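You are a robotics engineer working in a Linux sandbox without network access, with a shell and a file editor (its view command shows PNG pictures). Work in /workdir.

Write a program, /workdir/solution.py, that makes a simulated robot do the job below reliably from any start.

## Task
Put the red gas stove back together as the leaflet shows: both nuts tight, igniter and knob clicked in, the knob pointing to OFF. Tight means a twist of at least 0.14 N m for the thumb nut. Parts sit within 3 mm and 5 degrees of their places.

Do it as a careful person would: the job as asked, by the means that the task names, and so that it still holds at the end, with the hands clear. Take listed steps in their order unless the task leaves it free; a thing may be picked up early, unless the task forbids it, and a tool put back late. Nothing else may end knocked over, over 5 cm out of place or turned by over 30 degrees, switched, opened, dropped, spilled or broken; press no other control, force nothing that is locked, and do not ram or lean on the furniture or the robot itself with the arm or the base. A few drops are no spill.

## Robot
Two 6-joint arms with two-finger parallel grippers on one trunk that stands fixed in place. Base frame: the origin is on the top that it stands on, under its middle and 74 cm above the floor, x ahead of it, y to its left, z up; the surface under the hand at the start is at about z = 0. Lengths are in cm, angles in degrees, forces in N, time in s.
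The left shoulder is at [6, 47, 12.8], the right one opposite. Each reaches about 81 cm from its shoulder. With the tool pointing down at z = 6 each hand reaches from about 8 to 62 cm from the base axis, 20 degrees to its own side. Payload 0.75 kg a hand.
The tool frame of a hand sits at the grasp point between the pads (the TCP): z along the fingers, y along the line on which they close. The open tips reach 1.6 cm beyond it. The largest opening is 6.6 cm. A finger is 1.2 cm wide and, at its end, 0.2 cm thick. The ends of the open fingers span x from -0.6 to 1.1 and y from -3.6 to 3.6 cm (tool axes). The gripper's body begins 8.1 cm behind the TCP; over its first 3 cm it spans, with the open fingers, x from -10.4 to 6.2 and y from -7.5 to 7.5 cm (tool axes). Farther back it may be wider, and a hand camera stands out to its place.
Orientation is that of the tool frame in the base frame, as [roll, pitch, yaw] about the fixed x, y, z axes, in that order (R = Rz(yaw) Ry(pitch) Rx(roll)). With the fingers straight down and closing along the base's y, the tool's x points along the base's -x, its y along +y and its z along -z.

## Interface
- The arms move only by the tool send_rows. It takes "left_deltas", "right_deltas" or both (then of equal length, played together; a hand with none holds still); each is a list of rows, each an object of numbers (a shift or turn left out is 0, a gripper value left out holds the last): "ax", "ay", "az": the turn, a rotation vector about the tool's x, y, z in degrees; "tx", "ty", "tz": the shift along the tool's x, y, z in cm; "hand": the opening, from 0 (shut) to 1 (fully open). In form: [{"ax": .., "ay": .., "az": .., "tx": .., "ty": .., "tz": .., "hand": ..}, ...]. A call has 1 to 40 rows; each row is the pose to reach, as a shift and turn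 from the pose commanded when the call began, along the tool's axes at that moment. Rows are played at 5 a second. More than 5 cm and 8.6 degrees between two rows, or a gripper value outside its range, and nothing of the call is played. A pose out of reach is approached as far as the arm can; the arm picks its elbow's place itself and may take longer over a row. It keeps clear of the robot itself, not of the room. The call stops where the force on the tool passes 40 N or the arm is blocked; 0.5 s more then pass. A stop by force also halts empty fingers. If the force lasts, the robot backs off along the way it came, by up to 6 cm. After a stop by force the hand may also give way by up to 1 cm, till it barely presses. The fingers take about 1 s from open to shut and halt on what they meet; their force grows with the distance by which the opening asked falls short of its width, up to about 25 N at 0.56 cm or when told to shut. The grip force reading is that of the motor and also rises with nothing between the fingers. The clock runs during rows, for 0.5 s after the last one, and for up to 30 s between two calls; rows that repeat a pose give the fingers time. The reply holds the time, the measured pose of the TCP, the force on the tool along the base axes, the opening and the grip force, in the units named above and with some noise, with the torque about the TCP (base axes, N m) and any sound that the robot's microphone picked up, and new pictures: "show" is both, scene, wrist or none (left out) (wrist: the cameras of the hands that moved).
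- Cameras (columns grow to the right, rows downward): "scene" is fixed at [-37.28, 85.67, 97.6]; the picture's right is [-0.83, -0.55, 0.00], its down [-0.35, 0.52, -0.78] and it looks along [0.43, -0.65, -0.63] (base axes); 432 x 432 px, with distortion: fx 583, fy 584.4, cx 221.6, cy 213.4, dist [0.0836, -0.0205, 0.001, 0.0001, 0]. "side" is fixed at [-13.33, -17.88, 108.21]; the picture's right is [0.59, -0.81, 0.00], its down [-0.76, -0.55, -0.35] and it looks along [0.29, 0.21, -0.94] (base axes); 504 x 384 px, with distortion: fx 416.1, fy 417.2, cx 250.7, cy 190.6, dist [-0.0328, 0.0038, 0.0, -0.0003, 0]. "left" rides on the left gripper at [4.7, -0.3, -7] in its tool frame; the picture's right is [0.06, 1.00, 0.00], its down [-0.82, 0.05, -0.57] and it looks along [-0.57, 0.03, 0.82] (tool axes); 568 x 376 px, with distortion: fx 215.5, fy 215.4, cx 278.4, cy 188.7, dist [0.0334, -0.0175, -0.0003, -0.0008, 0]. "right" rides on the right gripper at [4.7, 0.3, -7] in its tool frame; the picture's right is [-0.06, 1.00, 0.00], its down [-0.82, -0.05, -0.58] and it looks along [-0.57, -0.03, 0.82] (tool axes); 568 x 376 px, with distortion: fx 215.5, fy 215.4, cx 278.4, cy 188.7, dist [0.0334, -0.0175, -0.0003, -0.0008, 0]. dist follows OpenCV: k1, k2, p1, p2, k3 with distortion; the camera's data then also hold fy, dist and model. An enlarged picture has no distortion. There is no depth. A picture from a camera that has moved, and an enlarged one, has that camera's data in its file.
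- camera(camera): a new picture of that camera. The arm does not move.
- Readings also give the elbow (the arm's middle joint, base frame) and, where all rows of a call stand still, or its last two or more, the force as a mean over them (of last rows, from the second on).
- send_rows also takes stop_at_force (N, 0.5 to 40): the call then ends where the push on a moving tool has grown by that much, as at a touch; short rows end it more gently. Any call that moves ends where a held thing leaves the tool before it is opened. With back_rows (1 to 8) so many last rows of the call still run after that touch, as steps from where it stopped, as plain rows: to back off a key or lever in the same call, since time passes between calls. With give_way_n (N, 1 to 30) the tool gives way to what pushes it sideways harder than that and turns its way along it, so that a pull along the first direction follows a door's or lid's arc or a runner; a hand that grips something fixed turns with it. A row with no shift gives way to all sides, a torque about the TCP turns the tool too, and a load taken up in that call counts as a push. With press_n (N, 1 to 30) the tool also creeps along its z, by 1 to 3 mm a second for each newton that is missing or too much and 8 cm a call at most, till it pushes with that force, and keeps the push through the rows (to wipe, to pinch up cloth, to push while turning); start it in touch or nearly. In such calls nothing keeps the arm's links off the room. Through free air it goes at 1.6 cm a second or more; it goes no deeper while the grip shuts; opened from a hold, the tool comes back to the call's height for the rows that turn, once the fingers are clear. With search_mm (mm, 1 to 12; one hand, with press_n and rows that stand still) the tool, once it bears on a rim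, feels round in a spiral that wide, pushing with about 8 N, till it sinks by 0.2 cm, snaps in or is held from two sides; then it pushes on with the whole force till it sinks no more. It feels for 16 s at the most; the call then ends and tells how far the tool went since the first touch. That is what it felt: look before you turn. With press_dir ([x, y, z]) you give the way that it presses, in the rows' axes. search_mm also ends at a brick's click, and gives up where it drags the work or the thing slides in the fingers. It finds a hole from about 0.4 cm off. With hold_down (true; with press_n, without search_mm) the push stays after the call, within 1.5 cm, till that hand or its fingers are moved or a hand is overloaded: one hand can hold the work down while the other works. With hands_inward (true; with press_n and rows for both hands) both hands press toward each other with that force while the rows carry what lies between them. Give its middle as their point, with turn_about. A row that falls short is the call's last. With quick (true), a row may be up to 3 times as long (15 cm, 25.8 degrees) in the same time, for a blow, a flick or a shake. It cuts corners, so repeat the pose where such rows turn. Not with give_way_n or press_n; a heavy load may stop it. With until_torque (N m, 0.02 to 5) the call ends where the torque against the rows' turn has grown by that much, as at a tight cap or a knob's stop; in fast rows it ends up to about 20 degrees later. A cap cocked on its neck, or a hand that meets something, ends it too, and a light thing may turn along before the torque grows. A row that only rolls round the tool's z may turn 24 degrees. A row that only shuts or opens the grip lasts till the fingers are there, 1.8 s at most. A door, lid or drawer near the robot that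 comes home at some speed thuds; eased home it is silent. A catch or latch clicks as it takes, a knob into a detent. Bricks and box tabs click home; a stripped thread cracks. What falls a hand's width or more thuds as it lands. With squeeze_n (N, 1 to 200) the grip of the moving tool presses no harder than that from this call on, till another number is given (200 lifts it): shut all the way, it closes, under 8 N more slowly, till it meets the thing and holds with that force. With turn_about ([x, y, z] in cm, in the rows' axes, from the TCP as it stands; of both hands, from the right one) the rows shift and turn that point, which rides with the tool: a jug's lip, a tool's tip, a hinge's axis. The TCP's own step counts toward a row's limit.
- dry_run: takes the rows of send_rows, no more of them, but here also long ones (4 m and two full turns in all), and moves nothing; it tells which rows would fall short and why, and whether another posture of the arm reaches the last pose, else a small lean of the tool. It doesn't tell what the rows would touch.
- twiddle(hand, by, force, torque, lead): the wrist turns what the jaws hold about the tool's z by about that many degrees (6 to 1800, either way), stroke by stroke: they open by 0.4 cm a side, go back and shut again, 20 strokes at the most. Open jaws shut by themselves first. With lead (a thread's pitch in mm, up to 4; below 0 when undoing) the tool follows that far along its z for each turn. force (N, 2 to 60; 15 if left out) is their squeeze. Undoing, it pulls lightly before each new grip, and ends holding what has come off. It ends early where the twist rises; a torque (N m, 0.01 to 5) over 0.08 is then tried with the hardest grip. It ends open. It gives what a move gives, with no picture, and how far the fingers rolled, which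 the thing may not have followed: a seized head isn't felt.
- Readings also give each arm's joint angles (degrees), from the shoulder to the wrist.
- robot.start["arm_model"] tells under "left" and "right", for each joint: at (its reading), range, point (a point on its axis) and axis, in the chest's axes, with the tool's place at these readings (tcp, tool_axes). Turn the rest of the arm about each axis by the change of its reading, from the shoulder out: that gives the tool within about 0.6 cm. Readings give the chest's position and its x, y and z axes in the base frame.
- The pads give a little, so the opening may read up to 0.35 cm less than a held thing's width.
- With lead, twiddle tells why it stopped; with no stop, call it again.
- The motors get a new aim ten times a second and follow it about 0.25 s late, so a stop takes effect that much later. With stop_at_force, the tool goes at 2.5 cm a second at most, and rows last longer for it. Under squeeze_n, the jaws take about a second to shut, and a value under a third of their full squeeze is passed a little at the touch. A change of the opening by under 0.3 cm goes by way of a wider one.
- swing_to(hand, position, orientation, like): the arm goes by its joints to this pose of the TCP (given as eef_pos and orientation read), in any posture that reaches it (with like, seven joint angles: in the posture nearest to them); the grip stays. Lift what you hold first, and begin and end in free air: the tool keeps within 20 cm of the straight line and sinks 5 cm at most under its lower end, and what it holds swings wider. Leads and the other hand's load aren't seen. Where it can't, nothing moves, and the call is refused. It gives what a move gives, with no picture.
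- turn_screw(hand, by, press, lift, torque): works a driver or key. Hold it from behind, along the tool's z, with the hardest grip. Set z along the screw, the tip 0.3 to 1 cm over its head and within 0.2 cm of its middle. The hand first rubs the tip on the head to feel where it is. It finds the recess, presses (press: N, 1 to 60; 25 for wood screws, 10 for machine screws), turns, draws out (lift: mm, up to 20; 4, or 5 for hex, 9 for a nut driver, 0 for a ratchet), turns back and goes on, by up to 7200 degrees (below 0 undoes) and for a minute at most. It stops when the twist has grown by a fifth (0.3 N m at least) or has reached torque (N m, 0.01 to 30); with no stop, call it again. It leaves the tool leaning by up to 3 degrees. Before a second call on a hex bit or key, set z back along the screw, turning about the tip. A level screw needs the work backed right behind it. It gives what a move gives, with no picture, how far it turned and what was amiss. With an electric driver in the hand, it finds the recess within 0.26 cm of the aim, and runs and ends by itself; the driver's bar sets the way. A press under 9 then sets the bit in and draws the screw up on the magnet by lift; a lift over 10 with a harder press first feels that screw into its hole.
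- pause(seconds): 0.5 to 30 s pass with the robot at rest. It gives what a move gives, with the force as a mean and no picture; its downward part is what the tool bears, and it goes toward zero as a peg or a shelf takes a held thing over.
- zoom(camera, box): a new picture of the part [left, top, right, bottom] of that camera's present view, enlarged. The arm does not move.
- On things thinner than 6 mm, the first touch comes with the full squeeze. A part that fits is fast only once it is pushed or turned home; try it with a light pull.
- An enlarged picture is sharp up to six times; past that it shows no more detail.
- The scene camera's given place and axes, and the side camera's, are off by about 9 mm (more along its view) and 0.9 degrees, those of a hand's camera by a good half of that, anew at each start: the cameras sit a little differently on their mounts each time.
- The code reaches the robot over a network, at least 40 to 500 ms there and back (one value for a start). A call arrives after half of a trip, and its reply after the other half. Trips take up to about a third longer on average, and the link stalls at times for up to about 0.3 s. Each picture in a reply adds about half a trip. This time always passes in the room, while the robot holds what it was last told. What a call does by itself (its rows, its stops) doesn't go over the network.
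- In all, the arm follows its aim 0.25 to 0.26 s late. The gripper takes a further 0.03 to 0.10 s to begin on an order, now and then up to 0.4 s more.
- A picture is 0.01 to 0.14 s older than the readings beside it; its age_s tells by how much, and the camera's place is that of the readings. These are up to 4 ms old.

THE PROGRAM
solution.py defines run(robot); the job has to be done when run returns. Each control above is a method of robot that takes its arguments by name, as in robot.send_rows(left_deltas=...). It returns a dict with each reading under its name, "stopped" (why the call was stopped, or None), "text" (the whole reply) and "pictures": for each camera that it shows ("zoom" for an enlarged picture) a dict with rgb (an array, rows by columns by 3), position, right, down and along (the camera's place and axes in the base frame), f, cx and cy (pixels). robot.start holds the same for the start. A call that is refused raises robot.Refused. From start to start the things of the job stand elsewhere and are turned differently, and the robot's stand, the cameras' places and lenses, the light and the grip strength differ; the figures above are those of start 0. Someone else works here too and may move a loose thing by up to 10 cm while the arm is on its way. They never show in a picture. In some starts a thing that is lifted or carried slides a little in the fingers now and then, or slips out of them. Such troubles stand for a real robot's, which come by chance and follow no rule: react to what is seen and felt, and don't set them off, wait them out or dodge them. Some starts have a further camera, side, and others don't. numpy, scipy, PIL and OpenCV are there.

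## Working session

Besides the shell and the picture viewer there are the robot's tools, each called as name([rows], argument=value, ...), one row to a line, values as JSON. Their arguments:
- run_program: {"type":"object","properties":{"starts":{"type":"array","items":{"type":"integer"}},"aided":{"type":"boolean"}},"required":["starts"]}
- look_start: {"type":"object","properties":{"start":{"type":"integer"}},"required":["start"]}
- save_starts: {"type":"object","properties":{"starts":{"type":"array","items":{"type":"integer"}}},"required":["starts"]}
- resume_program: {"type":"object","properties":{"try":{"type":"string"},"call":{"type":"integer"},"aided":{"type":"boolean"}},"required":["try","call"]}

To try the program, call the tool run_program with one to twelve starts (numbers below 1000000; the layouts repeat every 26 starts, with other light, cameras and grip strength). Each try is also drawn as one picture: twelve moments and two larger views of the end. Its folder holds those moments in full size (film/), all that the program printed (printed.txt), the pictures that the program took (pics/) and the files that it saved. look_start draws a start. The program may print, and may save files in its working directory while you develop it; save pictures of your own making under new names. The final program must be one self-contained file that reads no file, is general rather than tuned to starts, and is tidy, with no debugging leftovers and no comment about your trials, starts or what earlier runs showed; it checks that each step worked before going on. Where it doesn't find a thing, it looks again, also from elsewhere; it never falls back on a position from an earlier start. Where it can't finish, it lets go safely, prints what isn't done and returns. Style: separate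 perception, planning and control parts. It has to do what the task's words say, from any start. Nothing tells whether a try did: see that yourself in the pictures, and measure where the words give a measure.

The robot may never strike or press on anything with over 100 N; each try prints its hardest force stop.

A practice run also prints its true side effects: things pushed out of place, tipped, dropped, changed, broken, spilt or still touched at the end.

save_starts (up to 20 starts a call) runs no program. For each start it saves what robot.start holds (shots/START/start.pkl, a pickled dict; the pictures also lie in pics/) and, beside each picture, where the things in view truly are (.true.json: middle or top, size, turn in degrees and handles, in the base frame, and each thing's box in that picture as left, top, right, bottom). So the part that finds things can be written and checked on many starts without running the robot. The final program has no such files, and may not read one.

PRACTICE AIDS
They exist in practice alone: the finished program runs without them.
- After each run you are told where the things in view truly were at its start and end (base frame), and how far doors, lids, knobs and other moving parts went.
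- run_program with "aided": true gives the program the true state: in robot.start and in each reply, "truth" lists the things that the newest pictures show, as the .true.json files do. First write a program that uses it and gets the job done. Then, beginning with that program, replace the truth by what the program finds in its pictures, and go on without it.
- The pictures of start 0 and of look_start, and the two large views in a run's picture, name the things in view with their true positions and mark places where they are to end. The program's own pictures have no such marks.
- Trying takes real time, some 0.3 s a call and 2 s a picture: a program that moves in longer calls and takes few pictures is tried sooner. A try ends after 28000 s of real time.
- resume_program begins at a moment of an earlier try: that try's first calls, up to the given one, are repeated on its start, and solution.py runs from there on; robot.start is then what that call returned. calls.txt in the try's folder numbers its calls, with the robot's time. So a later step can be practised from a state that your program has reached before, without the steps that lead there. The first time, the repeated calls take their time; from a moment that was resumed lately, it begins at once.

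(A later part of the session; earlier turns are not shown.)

View /workdir/view/scene_m.png

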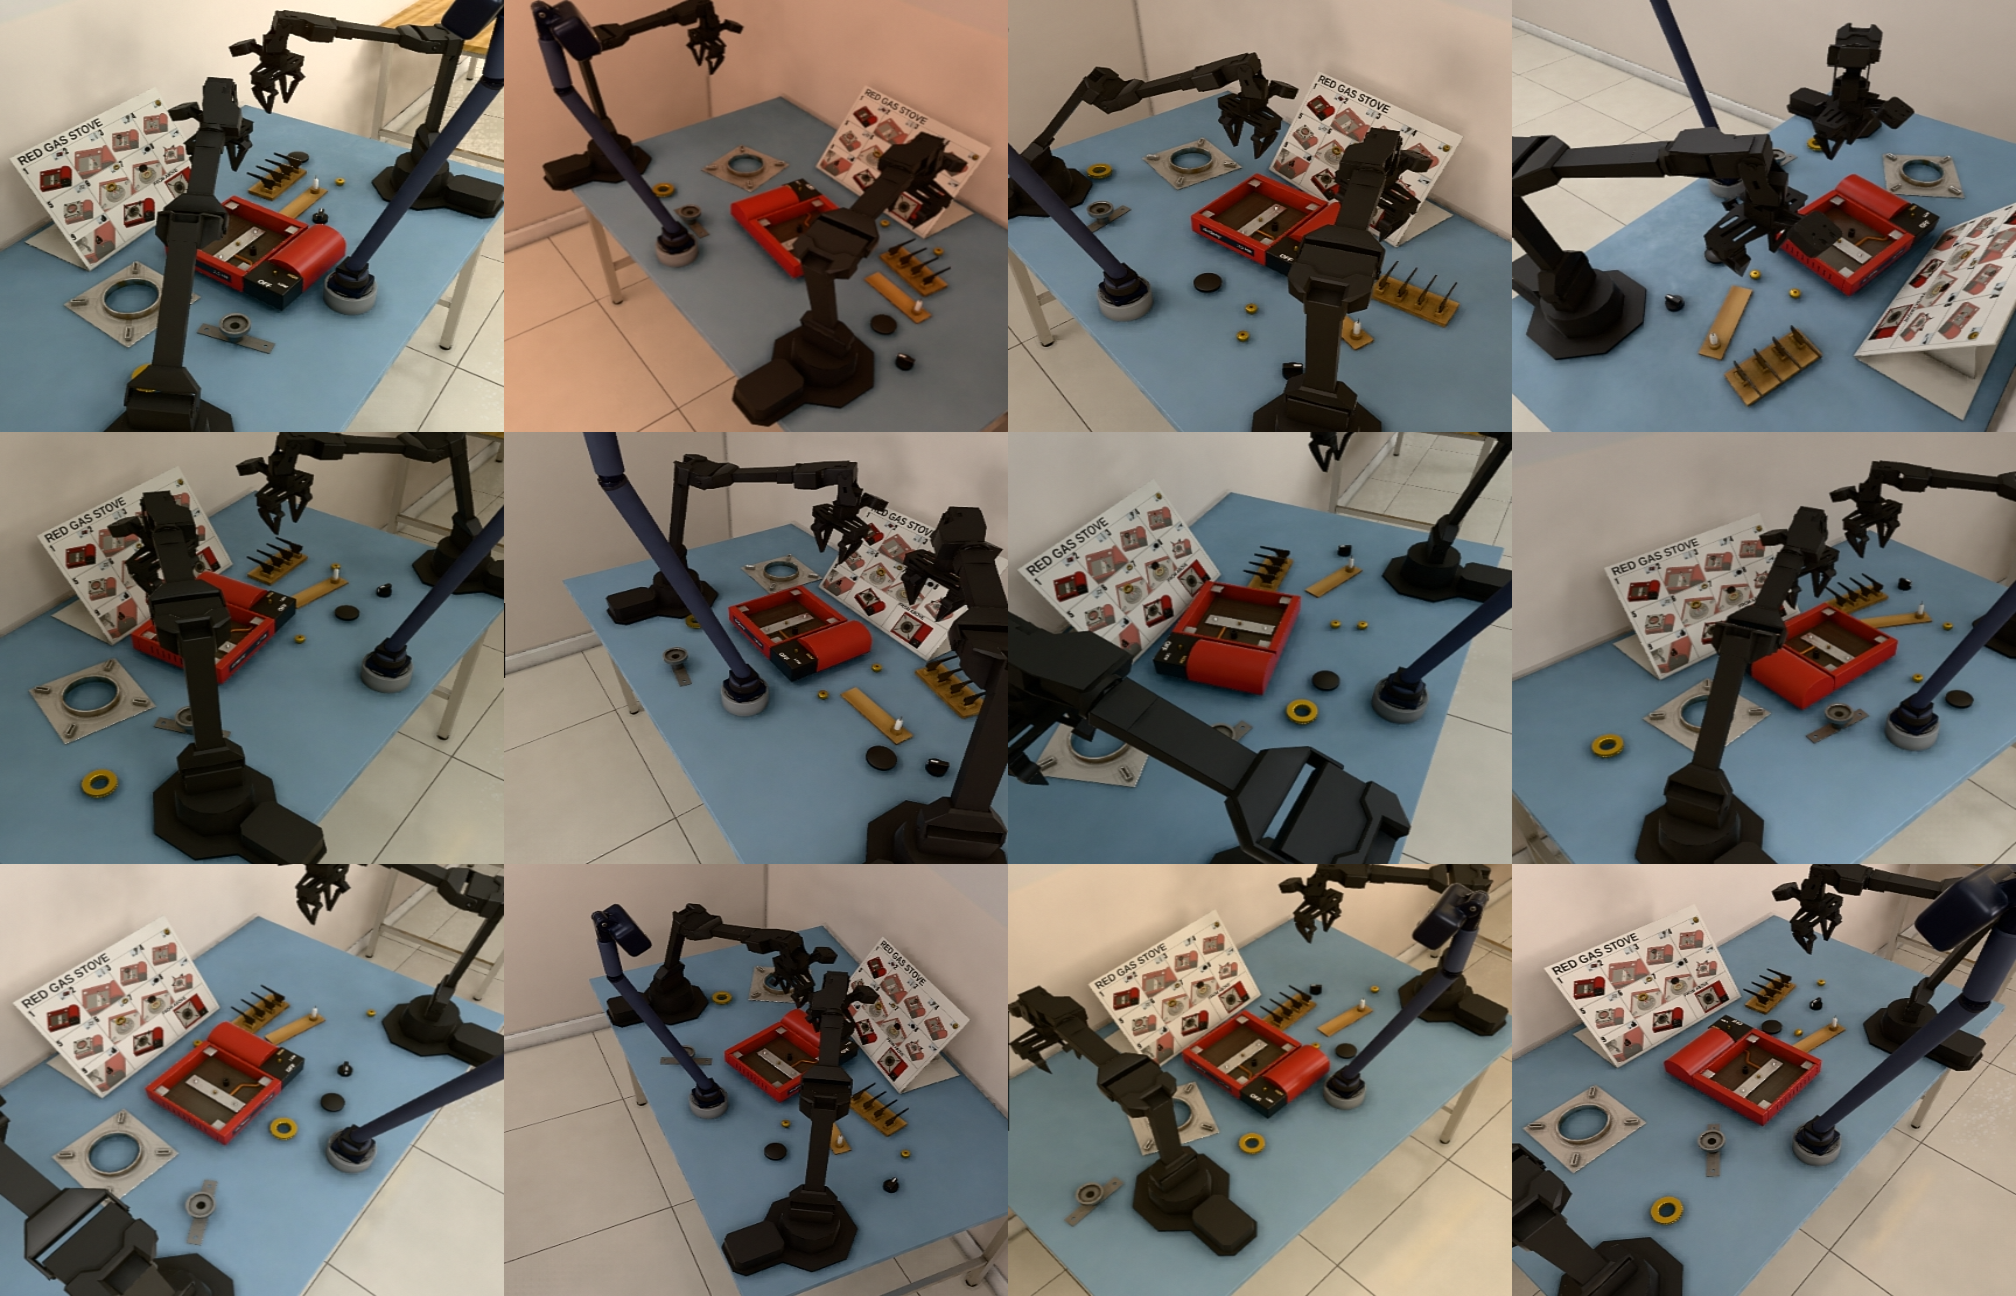

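View /workdir/view/side_m.png

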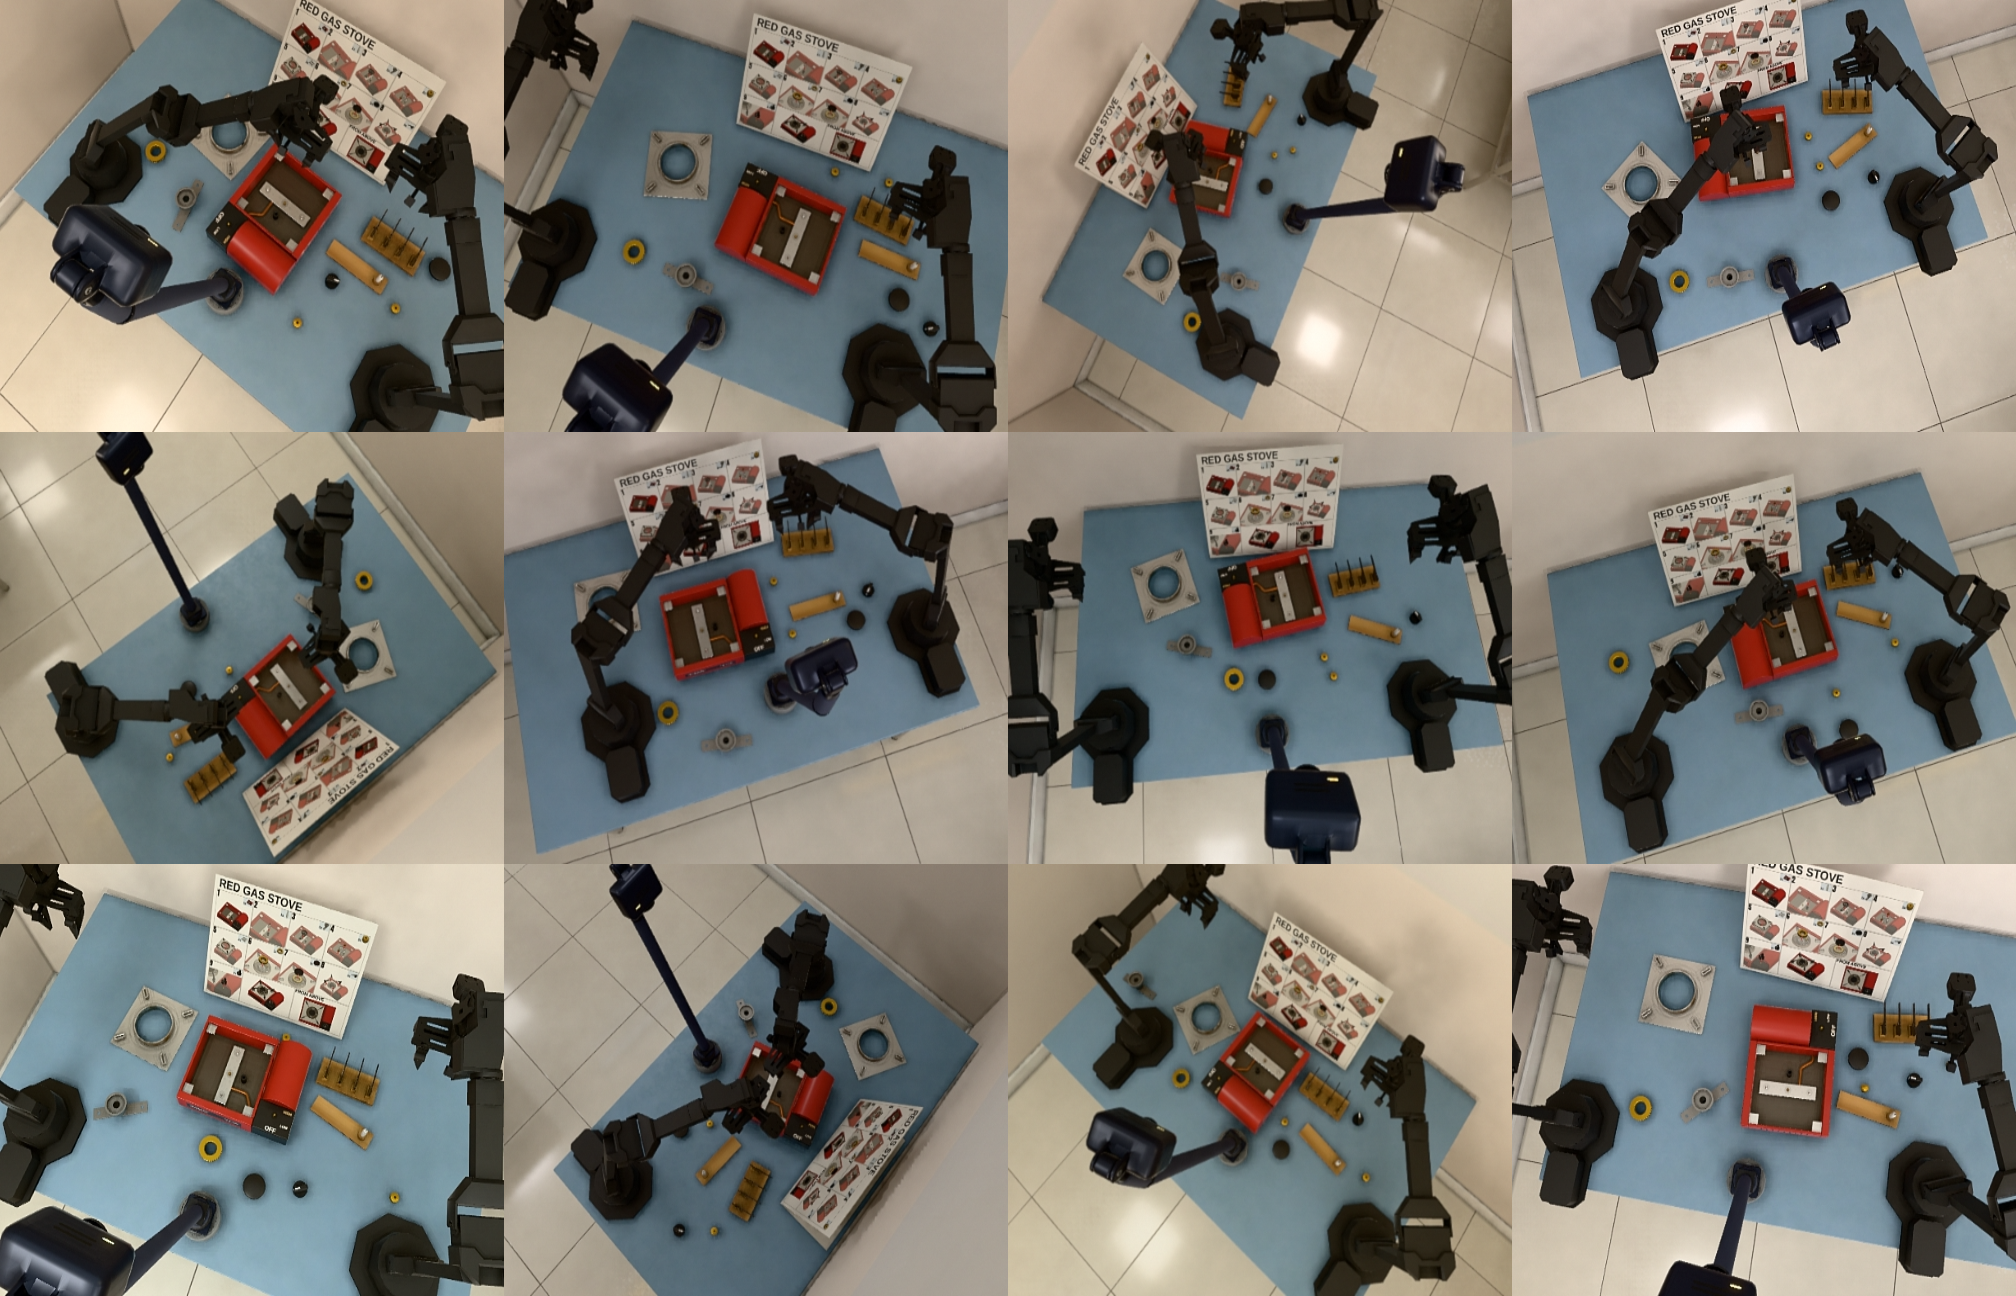

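```bash
cd /workdir; cat > solution.py <<'E'
import numpy as np, cv2, pickle
def proj(p,X):
    d=np.array(X,float)-p['position']
    z=d@p['along']
    return p['cx']+p['f']*(d@p['right'])/z, p['cy']+p['f']*(d@p['down'])/z
def run(robot):
    s=robot.start
    print(s.keys())
    print(s.get('truth'))
    p=s['pictures']['side']
    def z(name,cam,box):
        r=robot.zoom(camera=cam,box=[int(b) for b in box])
        q=r['pictures']['zoom']
        print(name,box,q['rgb'].shape,{k:v for k,v in q.items() if k!='rgb'},r['time_s'] if 'time_s' in r else None)
        cv2.imwrite(f'z_{name}.png',q['rgb'][:,:,::-1])
        return r
    r=z('leaf','side',[195,0,385,165])
    print(r['text'])
    z('leaf1','side',[200,10,300,90])
    z('leaf2','side',[280,30,380,110])
    z('leaf3','side',[200,70,300,150])
    z('leaf4','side',[270,85,370,165])
    z('stove','side',[170,125,320,255])
    z('plate','side',[105,100,200,190])
    z('body','side',[85,190,155,240])
    z('rack','side',[300,155,390,255])
    z('small','side',[190,235,315,305])
E
```

```text
(no output)
```

run_program(starts=[8], aided=true)

```text
start 8: the program ran to its end; ended at 2 s after 10 calls; force stops 0; side effects: none; picture: runs/003_start8/film.png
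truly, at the start (base frame, cm): red stove case middle [33.0, 0.2, 4.3], turned -90.0 degrees; burner body middle [15.5, 29.5, 2.4], turned 28.0 degrees; drip plate middle [38.9, 30.2, 1.0], turned -6.0 degrees; flame ring middle [14.8, 3.3, 0.9], turned -76.0 degrees; burner cap middle [10.6, -10.0, 0.8], turned 152.0 degrees; pan prong middle [44.1, -19.5, 3.4], turned 177.0 degrees; pan prong middle [43.9, -23.5, 3.4], turned 177.0 degrees; pan prong middle [43.8, -27.5, 3.4], turned 177.0 degrees; pan prong middle [43.6, -31.5, 3.4], turned 177.0 degrees; igniter middle [30.8, -32.4, 3.6], turned -106.0 degrees; stove knob middle [13.9, -20.9, 1.4], turned -149.0 degrees; thumb nut middle [48.1, -6.2, 0.8], turned 138.0 degrees; thumb nut middle [19.9, -43.4, 0.8], turned -5.0 degrees; parts board middle [32.5, -26.7, 1.0], turned -106.0 degrees; prong rack middle [42.9, -25.5, 1.2], turned -93.0 degrees
truly, at the end (base frame, cm): red stove case middle [33.0, 0.2, 4.3], turned -90.0 degrees; burner body middle [15.5, 29.5, 2.4], turned 28.0 degrees; drip plate middle [38.9, 30.2, 1.0], turned -6.0 degrees; flame ring middle [14.8, 3.3, 0.9], turned -76.0 degrees; burner cap middle [10.6, -10.0, 0.8], turned 152.0 degrees; pan prong middle [44.1, -19.5, 3.4], turned 177.0 degrees; pan prong middle [43.9, -23.5, 3.4], turned 177.0 degrees; pan prong middle [43.8, -27.5, 3.4], turned 177.0 degrees; pan prong middle [43.6, -31.5, 3.4], turned 177.0 degrees; igniter middle [30.8, -32.4, 3.6], turned -106.0 degrees; stove knob middle [13.9, -20.9, 1.4], turned -149.0 degrees; thumb nut middle [48.1, -6.2, 0.8], turned 138.0 degrees; thumb nut middle [19.9, -43.4, 0.8], turned -5.0 degrees; parts board middle [32.5, -26.7, 1.0], turned -106.0 degrees; prong rack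 middle [42.9, -25.5, 1.2], turned -93.0 degrees
] (383, 504, 3) {'position': array([ -7.13, -16.15, 108.  ]), 'right': array([ 0.3361, -0.9418,  0.    ]), 'down': array([-0.8695, -0.3103, -0.3844]), 'along': array([ 0.362 ,  0.1292, -0.9232]), 'f': 2023.5, 'cx': 255.2, 'cy': 858.6, 'age_s': 0.073} None
leaf2 [280, 30, 380, 110] (383, 504, 3) {'position': array([ -7.13, -16.15, 108.  ]), 'right': array([ 0.3361, -0.9418,  0.    ]), 'down': array([-0.8695, -0.3103, -0.3844]), 'along': array([ 0.362 ,  0.1292, -0.9232]), 'f': 2019.3, 'cx': -125.6, 'cy': 763.2, 'age_s': 0.057} None
leaf3 [200, 70, 300, 150] (383, 504, 3) {'position': array([ -7.13, -16.15, 108.  ]), 'right': array([ 0.3361, -0.9418,  0.    ]), 'down': array([-0.8695, -0.3103, -0.3844]), 'along': array([ 0.362 ,  0.1292, -0.9232]), 'f': 2040.1, 'cx': 255.2, 'cy': 576.1, 'age_s': 0.097} None
leaf4 [270, 85, 370, 165] (383, 504, 3) {'position': array([ -7.13, -16.15, 108.  ]), 'right': array([ 0.3361, -0.9418,  0.    ]), 'down': array([-0.8695, -0.3103, -0.3844]), 'along': array([ 0.362 ,  0.1292, -0.9232]), 'f': 2035.9, 'cx': -79.9, 'cy': 504.3, 'age_s': 0.08} None
stove [170, 125, 320, 255] (383, 504, 3) {'position': array([ -7.13, -16.15, 108.  ]), 'right': array([ 0.3361, -0.9418,  0.    ]), 'down': array([-0.8695, -0.3103, -0.3844]), 'along': array([ 0.362 ,  0.1292, -0.9232]), 'f': 1258.4, 'cx': 268.6, 'cy': 193.1, 'age_s': 0.054} None
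plate [105, 100, 200, 190] (383, 504, 3) {'position': array([ -7.13, -16.15, 108.  ]), 'right': array([ 0.3361, -0.9418,  0.    ]), 'down': array([-0.8695, -0.3103, -0.3844]), 'along': array([ 0.362 ,  0.1292, -0.9232]), 'f': 1811.4, 'cx': 669.8, 'cy': 385.2, 'age_s': 0.104} None
body [85, 190, 155, 240] (383, 504, 3) {'position': array([ -7.13, -16.15, 108.  ]), 'right': array([ 0.3361, -0.9418,  0.    ]), 'down': array([-0.8695, -0.3103, -0.3844]), 'along': array([ 0.362 ,  0.1292, -0.9232]), 'f': 3049.3, 'cx': 1188.2, 'cy': 16.6, 'age_s': 0.078} None
rack [300, 155, 390, 255] (383, 504, 3) {'position': array([ -7.13, -16.15, 108.  ]), 'right': array([ 0.3361, -0.9418,  0.    ]), 'down': array([-0.8695, -0.3103, -0.3844]), 'along': array([ 0.362 ,  0.1292, -0.9232]), 'f': 1632.7, 'cx': -109.7, 'cy': 136.1, 'age_s': 0.108} None
small [190, 235, 315, 305] (383, 504, 3) {'position': array([ -7.13, -16.15, 108.  ]), 'right': array([ 0.3361, -0.9418,  0.    ]), 'down': array([-0.8695, -0.3103, -0.3844]), 'along': array([ 0.362 ,  0.1292, -0.9232]), 'f': 1716.7, 'cx': 244.6, 'cy': -127.7, 'age_s': 0.091} None
```

```bash
cd /workdir; ls -R runs/003_start8 | head -60; cat runs/003_start8/calls.txt; head -c 5000 runs/003_start8/printed.txt | tail -c 2500; cd runs/003_start8;  python3 -c "
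import cv2,numpy as np,glob
f=lambda n:cv2.imread(glob.glob('**/z_'+n+'.png',recursive=True)[0])
cv2.imwrite('/workdir/view/a.png',cv2.resize(np.vstack([np.hstack([f('leaf1'),f('leaf2')]),np.hstack([f('leaf3'),f('leaf4')])]),None,fx=1.6,fy=1.6,interpolation=cv2.INTER_CUBIC))
cv2.imwrite('/workdir/view/b.png',np.vstack([np.hstack([f('stove'),f('plate'),f('body')]),np.hstack([f('rack'),f('small'),f('leaf')])]))
"
```

```text
runs/003_start8:
calls.txt
film
film.png
pics
printed.txt
solution.py
z_body.png
z_leaf.png
z_leaf1.png
z_leaf2.png
z_leaf3.png
z_leaf4.png
z_plate.png
z_rack.png
z_small.png
z_stove.png

runs/003_start8/film:
00_0s.png
01_0s.png
02_0s.png
03_0s.png
04_0s.png
05_0s.png
06_2s.png
07_2s.png
08_2s.png
09_2s.png
10_2s.png
11_2s.png

runs/003_start8/pics:
000_left.json
000_left.png
000_right.json
000_right.png
000_scene.json
000_scene.png
000_side.json
000_side.png
001_zoom.json
001_zoom.png
002_zoom.json
002_zoom.png
003_zoom.json
003_zoom.png
004_zoom.json
004_zoom.png
005_zoom.json
005_zoom.png
006_zoom.json
006_zoom.png
007_zoom.json
007_zoom.png
008_zoom.json
008_zoom.png
009_zoom.json
009_zoom.png
010_zoom.json
1 0.1 s zoom
2 0.4 s zoom
3 0.6 s zoom
4 0.9 s zoom
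5 1.1 s zoom
6 1.4 s zoom
7 1.6 s zoom
8 1.9 s zoom
9 2.1 s zoom
10 2.3 s zoom
, -0.3103, -0.3844]), 'along': array([ 0.362 ,  0.1292, -0.9232]), 'f': 982.2, 'cx': 160.4, 'cy': 441.4, 'age_s': 0.099} None
2.30 times; it has an f, cx and cy of its own
leaf1 [200, 10, 300, 90] (383, 504, 3) {'position': array([ -7.13, -16.15, 108.  ]), 'right': array([ 0.3361, -0.9418,  0.    ]), 'down': array([-0.8695, -0.3103, -0.3844]), 'along': array([ 0.362 ,  0.1292, -0.9232]), 'f': 2023.5, 'cx': 255.2, 'cy': 858.6, 'age_s': 0.073} None
leaf2 [280, 30, 380, 110] (383, 504, 3) {'position': array([ -7.13, -16.15, 108.  ]), 'right': array([ 0.3361, -0.9418,  0.    ]), 'down': array([-0.8695, -0.3103, -0.3844]), 'along': array([ 0.362 ,  0.1292, -0.9232]), 'f': 2019.3, 'cx': -125.6, 'cy': 763.2, 'age_s': 0.057} None
leaf3 [200, 70, 300, 150] (383, 504, 3) {'position': array([ -7.13, -16.15, 108.  ]), 'right': array([ 0.3361, -0.9418,  0.    ]), 'down': array([-0.8695, -0.3103, -0.3844]), 'along': array([ 0.362 ,  0.1292, -0.9232]), 'f': 2040.1, 'cx': 255.2, 'cy': 576.1, 'age_s': 0.097} None
leaf4 [270, 85, 370, 165] (383, 504, 3) {'position': array([ -7.13, -16.15, 108.  ]), 'right': array([ 0.3361, -0.9418,  0.    ]), 'down': array([-0.8695, -0.3103, -0.3844]), 'along': array([ 0.362 ,  0.1292, -0.9232]), 'f': 2035.9, 'cx': -79.9, 'cy': 504.3, 'age_s': 0.08} None
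stove [170, 125, 320, 255] (383, 504, 3) {'position': array([ -7.13, -16.15, 108.  ]), 'right': array([ 0.3361, -0.9418,  0.    ]), 'down': array([-0.8695, -0.3103, -0.3844]), 'along': array([ 0.362 ,  0.1292, -0.9232]), 'f': 1258.4, 'cx': 268.6, 'cy': 193.1, 'age_s': 0.054} None
plate [105, 100, 200, 190] (383, 504, 3) {'position': array([ -7.13, -16.15, 108.  ]), 'right': array([ 0.3361, -0.9418,  0.    ]), 'down': array([-0.8695, -0.3103, -0.3844]), 'along': array([ 0.362 ,  0.1292, -0.9232]), 'f': 1811.4, 'cx': 669.8, 'cy': 385.2, 'age_s': 0.104} None
body [85, 190, 155, 240] (383, 504, 3) {'position': array([ -7.13, -16.15, 108.  ]), 'right': array([ 0.3361, -0.9418,  0.    ]), 'down': array([-0.8695, -0.3103, -0.3844]), 'along': array([ 0.362 ,  0.1292, -0.9232]), 'f': 3049.3, 'cx': 1188.2, 'cy': 16.6, 'age_s': 0.078} None
rack [300, 155, 390, 255] (383, 504, 3) {'position': array([ -7.13, -16.15, 108.  ]), 'right': array([ 0.3361, -0.9418,  0.    ]), 'down': array([-0.8695, -0.3103, -0.3844]), 'along': array([ 0.362 ,  0.1292, -0.9232]), 'f': 1632.7, 'cx': -109.7, 'cy': 136.1, 'age_s': 0.108} None
small [190, 235, 315, 305] (383, 504, 3) {'position': array([ -7.13, -16.15, 108.  ]), 
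```

View /workdir/view/a.png

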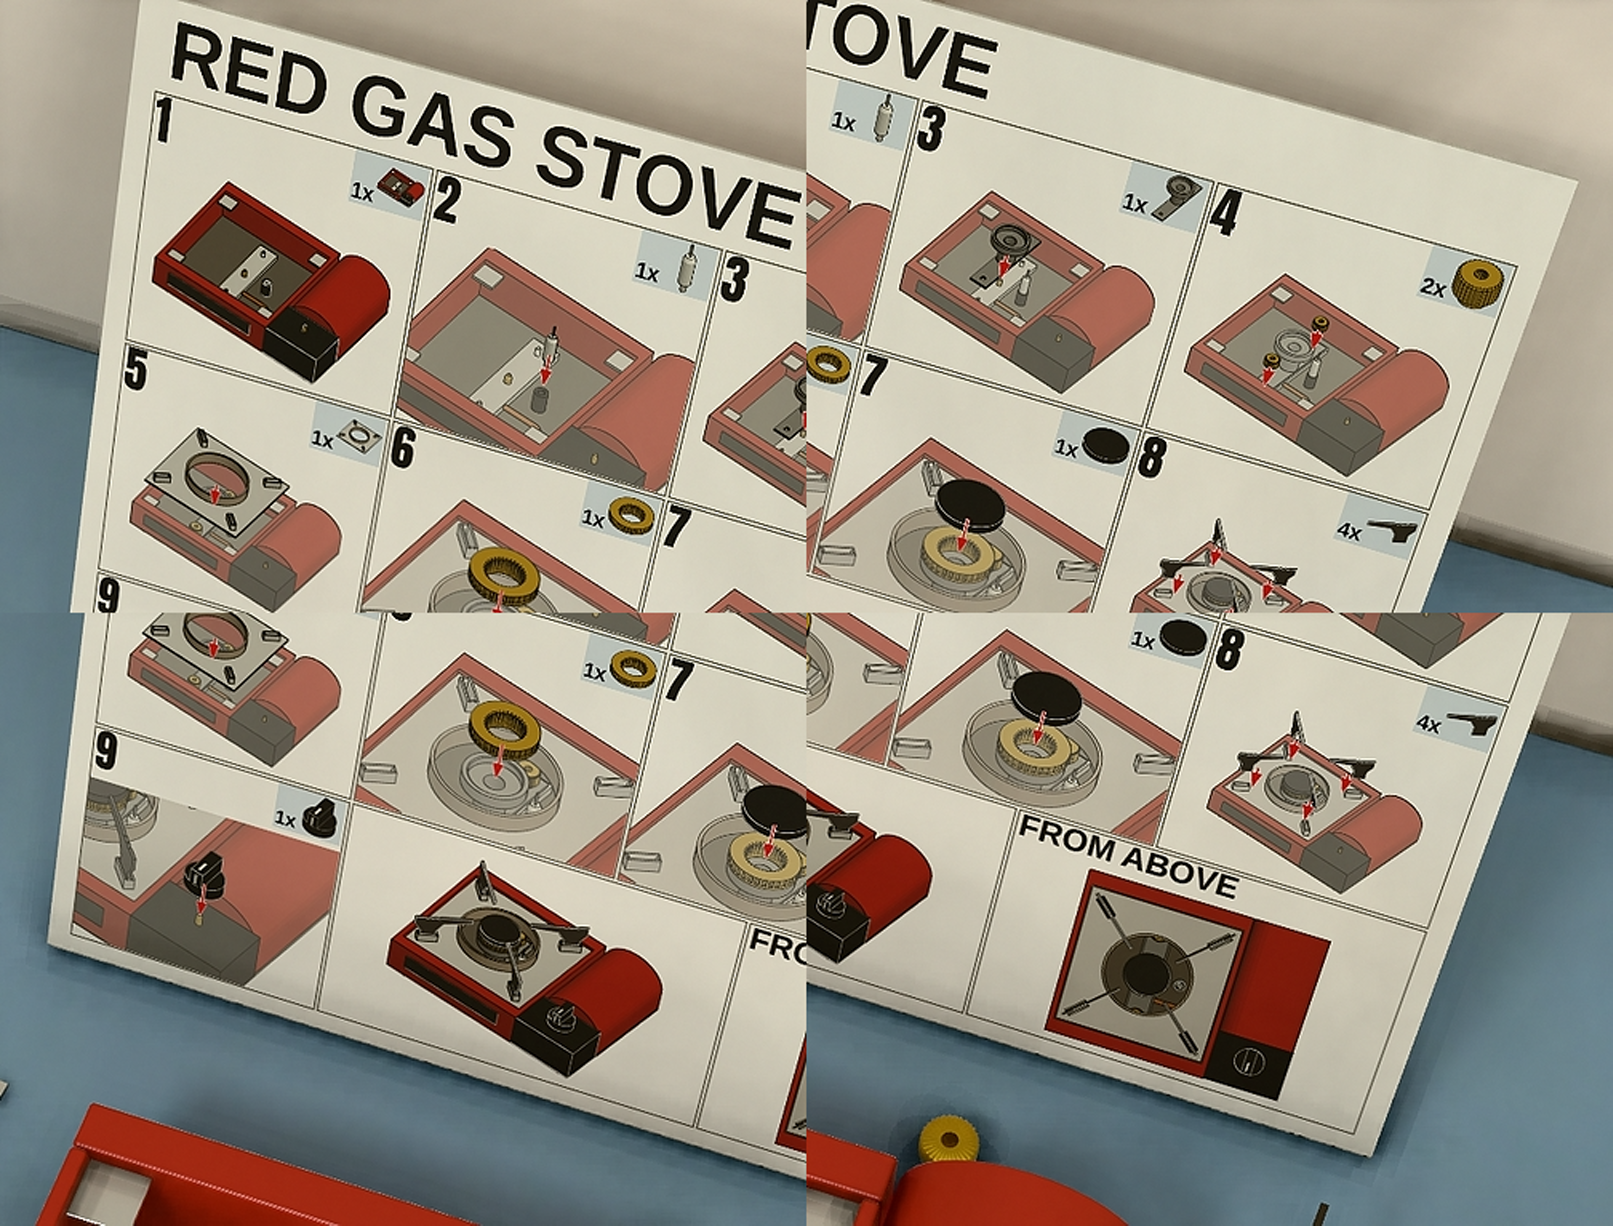

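View /workdir/view/b.png

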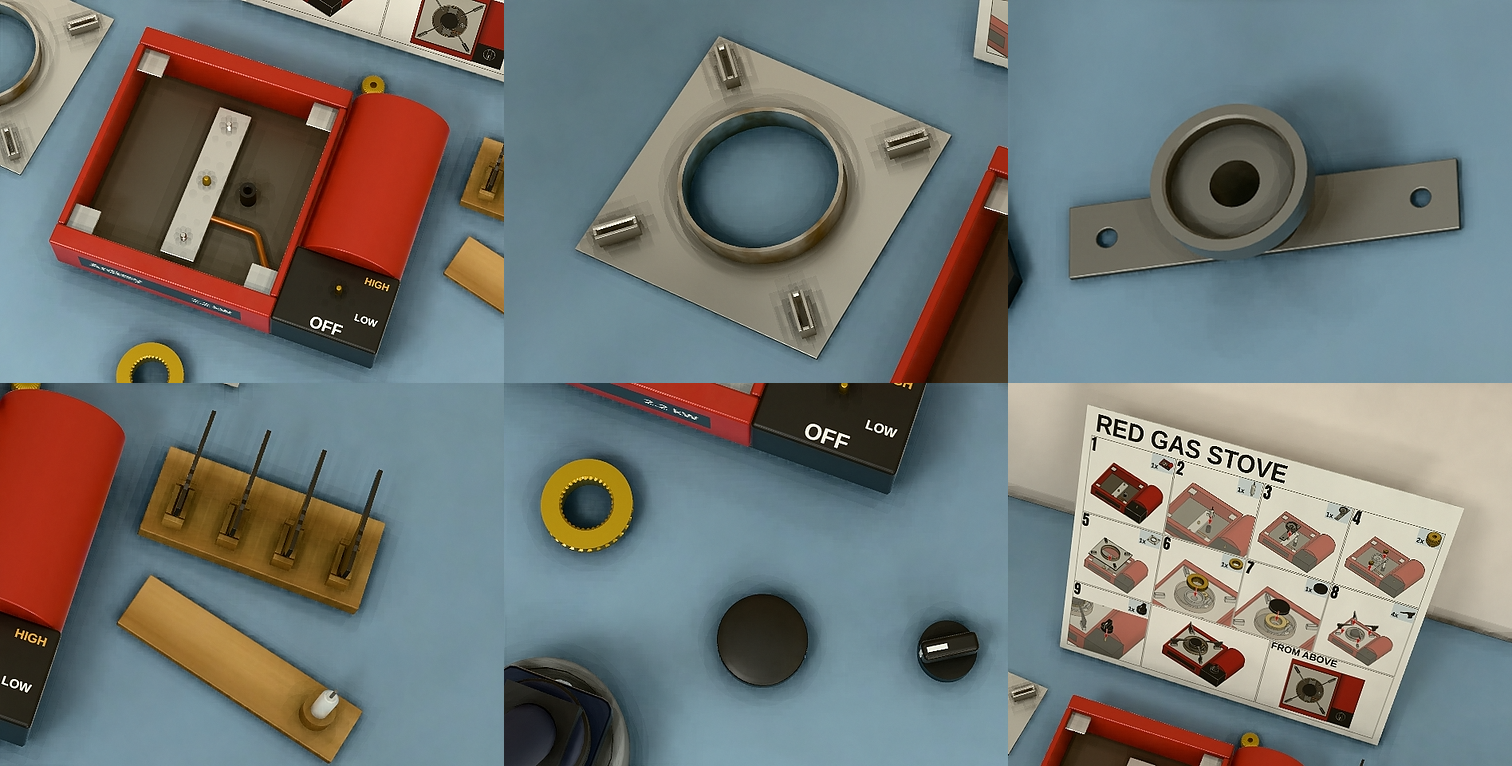

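```bash
cd /workdir; head -c 1800 runs/003_start8/printed.txt; echo; cat shots/*/pics/*.true.json | python3 -c "
import sys,json,re
t=sys.stdin.read()
print(set(re.findall(r'\"(\w+)\":',t)))
"; cat shots/11/pics/000_side.true.json | python3 -c "
import sys,json
for t in json.load(sys.stdin)['things']: print(t)" | grep -i nut
```

```text
dict_keys(['stopped', 'text', 'time_s', 'left_eef_pos', 'left_orientation', 'left_ft_force', 'left_wrist_torque', 'left_width', 'left_grasp_force', 'left_joint angles', 'left_elbow', 'right_eef_pos', 'right_orientation', 'right_ft_force', 'right_wrist_torque', 'right_width', 'right_grasp_force', 'right_joint angles', 'right_elbow', 'chest position', 'chest axes', 'truth', 'pictures', 'arm_model'])
[{'name': 'red stove case', 'centre': [33.0, 0.2, 4.3], 'size': [29.6, 22.6, 8.5], 'yaw': -90.0, 'tilt': 0, 'foot_top_z': [0.0, 8.5]}, {'name': 'burner body', 'centre': [15.5, 29.5, 2.4], 'size': [5.6, 14.4, 4.8], 'yaw': 28.0, 'tilt': 0, 'foot_top_z': [0.0, 4.8]}, {'name': 'drip plate', 'centre': [38.9, 30.2, 1.0], 'size': [18.5, 18.5, 2.0], 'yaw': -6.0, 'tilt': 0, 'foot_top_z': [0.0, 2.0]}, {'name': 'flame ring', 'centre': [14.8, 3.3, 0.9], 'size': [5.8, 5.8, 1.7], 'yaw': -76.0, 'tilt': 0, 'foot_top_z': [0.0, 1.7]}, {'name': 'burner cap', 'centre': [10.6, -10.0, 0.8], 'size': [5.6, 5.6, 1.6], 'yaw': 152.0, 'tilt': 0, 'foot_top_z': [0.0, 1.6]}, {'name': 'pan prong', 'centre': [44.1, -19.5, 3.4], 'size': [8.0, 0.3, 4.3], 'yaw': 177.0, 'tilt': 0, 'foot_top_z': [1.2, 5.5]}, {'name': 'pan prong', 'centre': [43.9, -23.5, 3.4], 'size': [8.0, 0.3, 4.3], 'yaw': 177.0, 'tilt': 0, 'foot_top_z': [1.2, 5.5]}, {'name': 'pan prong', 'centre': [43.8, -27.5, 3.4], 'size': [8.0, 0.3, 4.3], 'yaw': 177.0, 'tilt': 0, 'foot_top_z': [1.2, 5.5]}, {'name': 'pan prong',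 'centre': [43.6, -31.5, 3.4], 'size': [8.0, 0.3, 4.3], 'yaw': 177.0, 'tilt': 0, 'foot_top_z': [1.2, 5.5]}, {'name': 'igniter', 'centre': [30.8, -32.4, 3.6], 'size': [1.2, 1.2, 5.5], 'yaw': -106.0, 'tilt': 0, 'foot_top_z': [0.8, 6.3]}, {'name': 'stove knob', 'centre': [13.9, -20.9, 1.4], 'size': [3.6, 3.6, 2.8], 'yaw': -149.0, 'tilt': 0
{'foot_top_z', 'centre', 'size', 'name', 'tilt', 'things', 'box', 'time_s', 'yaw'}
{'name': 'thumb nut', 'centre': [26.5, -28.1, 1.0], 'size': [2.2, 2.1, 1.6], 'yaw': -93.0, 'tilt': 90, 'foot_top_z': [0.0, 2.1], 'box': [348, 196, 357, 203]}
{'name': 'thumb nut', 'centre': [36.1, -50.8, 0.8], 'size': [2.2, 2.1, 1.6], 'yaw': 110.0, 'tilt': 0, 'foot_top_z': [0.0, 1.6]}
```

View /workdir/runs/003_start8/film.png

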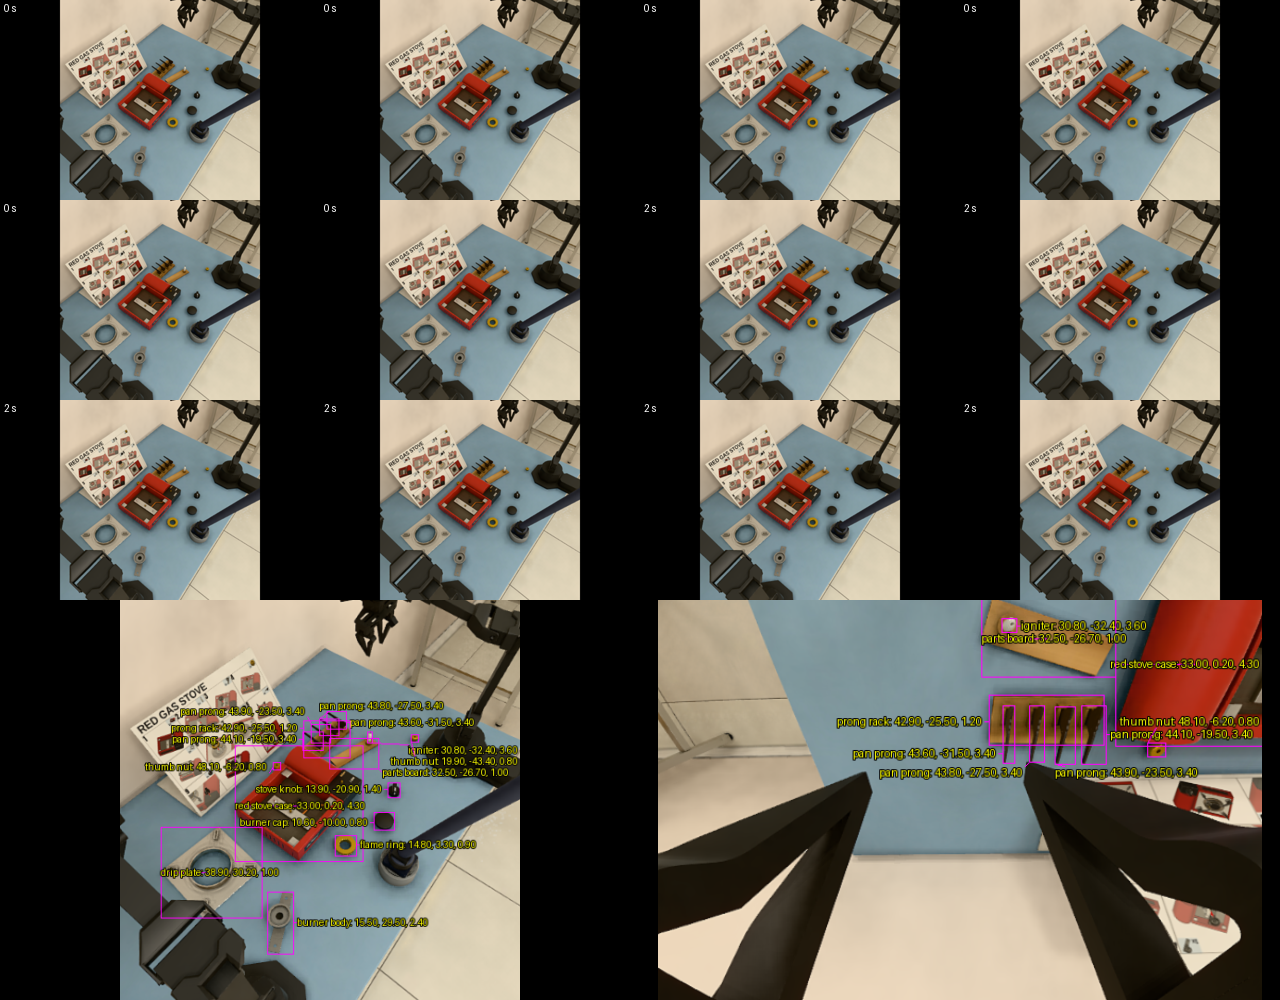

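```bash
cd /workdir; df -h . /tmp | cat; cat > dev/reach.py <<'E'
import json,numpy as np
sizes={}
for s in range(26):
    T={}
    for c in ['side','scene','left','right']:
        for t in json.load(open(f'shots/{s}/pics/000_{c}.true.json'))['things']:
            T[(t['name'],tuple(t['centre']))]=t; sizes.setdefault(t['name'],set()).add(tuple(t['size']))
    st=[t for t in T.values() if t['name']=='red stove case'][0]
    a=np.radians(st['yaw']); R=np.array([[np.cos(a),-np.sin(a)],[np.sin(a),np.cos(a)]])
    c=np.array(st['centre'][:2])
    def d(p): return '%2.0f/%2.0f'%(np.hypot(p[0]-6,p[1]-47),np.hypot(p[0]-6,p[1]+47))
    W=lambda x,y:c+R@[x,y]
    P=lambda n:' '.join(d(t['centre']) for t in T.values() if t['name']==n)
    print(s,'ctr',d(W(-4,0)),'stud',d(W(-4,5.8)),d(W(-4,-5.8)),'slot',*[d(W(-4+i*6,j*6)) for i in(-1,1) for j in (-1,1)],'shaft',d(W(10.5,-7)),'|| ign',P('igniter'),'body',P('burner body'),'nut',P('thumb nut'),'plate',P('drip plate'),'ring',P('flame ring'),'cap',P('burner cap'),'knob',P('stove knob'),'rack',P('prong rack'))
print(sizes)
E
python3 dev/reach.py
```

```text
Filesystem      Size  Used Avail Use% Mounted on
/dev/vda        252G  1.5G   80G   2% /
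/dev/vda        252G  1.5G   80G   2% /
0 ctr 52/50 stud 57/45 47/56 slot 50/58 60/47 44/55 55/43 shaft 40/55 || ign 80/25 body 26/69 nut 87/19 66/28 plate 37/76 ring 15/86 cap 96/32 knob 69/29 rack 83/34
1 ctr 66/39 stud 64/37 68/42 slot 74/38 69/31 63/48 58/42 shaft 57/55 || ign 99/26 body 38/56 nut 81/50 96/47 plate 39/76 ring 22/73 cap 95/17 knob 104/16 rack 92/37
2 ctr 54/58 stud 56/62 52/54 slot 46/59 51/66 58/49 62/58 shaft 66/43 || ign 85/24 body 20/75 nut 69/26 65/32 plate 36/90 ring 14/94 cap 53/42 knob 81/15 rack 90/39
3 ctr 57/53 stud 53/51 61/56 slot 65/51 58/46 56/61 48/57 shaft 52/69 || ign 89/26 body 32/62 nut 70/33 73/40 plate 33/87 ring 17/77 cap 68/28 knob 84/16 rack 89/37
4 ctr 46/67 stud 50/70 43/64 slot 38/69 46/75 48/59 54/65 shaft 55/51 || ign 75/31 body 19/84 nut 81/30 49/49 plate 38/94 ring 20/104 cap 63/35 knob 75/22 rack 79/44
5 ctr 34/66 stud 38/68 32/65 slot 26/71 33/74 37/59 43/62 shaft 45/51 || ign 73/27 body 32/67 nut 60/47 56/40 plate 33/97 ring 14/80 cap 75/20 knob 83/19 rack 76/43
6 ctr 63/51 stud 61/47 65/56 slot 71/53 67/43 60/60 55/52 shaft 53/67 || ign 90/19 body 30/74 nut 68/28 67/32 plate 43/88 ring 38/58 cap 48/48 knob 99/23 rack 86/39
7 ctr 59/47 stud 57/44 61/50 slot 67/46 63/39 56/55 51/49 shaft 50/63 || ign 85/23 body 38/56 nut 62/32 85/17 plate 32/78 ring 30/98 cap 63/32 knob 98/33 rack 85/40
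8 ctr 51/58 stud 54/61 48/55 slot 42/61 49/66 53/50 59/56 shaft 61/42 || ign 83/29 body 20/77 nut 68/59 91/14 plate 37/84 ring 45/51 cap 57/37 knob 68/27 rack 81/43
9 ctr 44/56 stud 38/61 50/52 slot 50/48 38/58 51/56 39/65 shaft 54/61 || ign 76/28 body 28/67 nut 89/34 62/34 plate 35/96 ring 15/91 cap 70/25 knob 93/24 rack 75/42
10 ctr 43/59 stud 49/54 38/64 slot 41/67 51/56 35/63 47/51 shaft 32/62 || ign 76/22 body 19/109 nut 56/40 86/17 plate 23/84 ring 20/74 cap 59/35 knob 78/34 rack 66/42
11 ctr 57/43 stud 51/48 63/38 slot 62/35 50/47 65/41 53/51 shaft 69/46 || ign 84/19 body 34/62 nut 78/28 102/30 plate 42/83 ring 17/78 cap 78/35 knob 92/25 rack 92/39
12 ctr 60/55 stud 64/58 57/52 slot 52/57 60/63 62/47 69/54 shaft 69/39 || ign 95/24 body 35/63 nut 70/25 82/28 plate 41/82 ring 20/89 cap 53/42 knob 69/32 rack 89/42
13 ctr 46/62 stud 49/65 43/60 slot 38/65 45/70 48/54 54/60 shaft 56/46 || ign 92/28 body 27/67 nut 63/35 70/26 plate 38/89 ring 19/88 cap 70/24 knob 78/25 rack 82/42
14 ctr 56/46 stud 51/51 62/41 slot 60/38 49/49 64/44 53/54 shaft 68/49 || ign 92/25 body 34/61 nut 76/44 73/35 plate 36/76 ring 17/77 cap 72/24 knob 104/21 rack 92/37
15 ctr 59/52 stud 55/50 62/55 slot 67/50 60/44 58/60 50/56 shaft 54/68 || ign 87/28 body 33/61 nut 76/18 55/42 plate 41/89 ring 15/83 cap 73/28 knob 66/28 rack 84/39
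16 ctr 43/68 stud 47/71 39/66 slot 34/71 43/77 45/60 51/67 shaft 52/52 || ign 72/27 body 17/84 nut 70/58 84/63 plate 37/93 ring 38/110 cap 52/42 knob 43/52 rack 79/44
17 ctr 54/60 stud 58/62 49/58 slot 45/64 55/68 54/53 62/57 shaft 60/44 || ign 85/29 body 28/68 nut 66/28 44/54 plate 33/85 ring 15/87 cap 59/35 knob 58/38 rack 84/40
18 ctr 50/55 stud 53/58 48/53 slot 42/59 49/63 53/47 59/53 shaft 61/39 || ign 87/23 body 17/81 nut 88/48 96/21 plate 38/79 ring 29/70 cap 62/32 knob 93/15 rack 89/38
19 ctr 44/55 stud 39/60 50/49 slot 49/47 37/59 52/51 42/62 shaft 57/54 || ign 82/23 body 21/73 nut 58/41 73/36 plate 36/86 ring 15/87 cap 64/31 knob 68/45 rack 88/39
20 ctr 59/53 stud 62/56 55/50 slot 50/56 58/61 60/45 67/51 shaft 67/37 || ign 97/26 body 41/54 nut 84/15 103/53 plate 38/82 ring 34/61 cap 77/24 knob 107/35 rack 90/37
21 ctr 47/61 stud 50/64 44/58 slot 39/64 46/69 50/53 55/59 shaft 57/45 || ign 78/26 body 32/64 nut 78/49 95/42 plate 30/89 ring 14/82 cap 91/27 knob 75/19 rack 75/40
22 ctr 59/55 stud 61/59 56/51 slot 51/56 56/63 62/46 67/55 shaft 70/40 || ign 95/27 body 34/63 nut 79/21 89/18 plate 35/81 ring 18/82 cap 51/44 knob 63/35 rack 94/41
23 ctr 44/70 stud 48/73 40/68 slot 35/73 45/78 44/62 52/67 shaft 51/54 || ign 71/34 body 25/104 nut 90/43 79/25 plate 43/99 ring 26/84 cap 49/47 knob 59/37 rack 72/49
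24 ctr 48/65 stud 51/68 45/62 slot 39/67 47/73 50/56 56/63 shaft 57/49 || ign 80/33 body 17/77 nut 71/23 48/51 plate 32/95 ring 17/104 cap 76/28 knob 59/39 rack 81/49
25 ctr 54/60 stud 51/56 57/64 slot 62/60 57/52 52/68 46/61 shaft 46/76 || ign 77/32 body 46/49 nut 69/33 74/25 plate 30/91 ring 20/108 cap 62/33 knob 79/17 rack 81/45
{'red stove case': {(29.6, 22.6, 8.5)}, 'burner body': {(5.6, 14.4, 4.8)}, 'drip plate': {(18.5, 18.5, 2.0)}, 'flame ring': {(5.8, 5.8, 1.7)}, 'burner cap': {(5.6, 5.6, 1.6)}, 'pan prong': {(8.0, 0.3, 4.3)}, 'igniter': {(1.2, 1.2, 5.5)}, 'stove knob': {(3.6, 3.6, 2.8)}, 'thumb nut': {(2.2, 2.1, 1.6)}, 'prong rack': {(16.0, 7.0, 2.4)}, 'parts board': {(17.0, 4.4, 1.9)}, 'leaflet': {(42.0, 19.3, 26.5)}}
```

save_starts(starts=[26,34,60,1008,5555,77777,123456])

```text
shots/26: start.pkl, pics/000_scene.true.json, pics/000_right.true.json, pics/000_left.true.json, pics/000_side.true.json
shots/34: start.pkl, pics/000_scene.true.json, pics/000_right.true.json, pics/000_left.true.json, pics/000_side.true.json
shots/60: start.pkl, pics/000_scene.true.json, pics/000_right.true.json, pics/000_left.true.json, pics/000_side.true.json
shots/1008: start.pkl, pics/000_scene.true.json, pics/000_right.true.json, pics/000_left.true.json, pics/000_side.true.json
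shots/5555: start.pkl, pics/000_scene.true.json, pics/000_right.true.json, pics/000_left.true.json, pics/000_side.true.json
shots/77777: start.pkl, pics/000_scene.true.json, pics/000_right.true.json, pics/000_left.true.json, pics/000_side.true.json
shots/123456: start.pkl, pics/000_scene.true.json, pics/000_right.true.json, pics/000_left.true.json, pics/000_side.true.json
```

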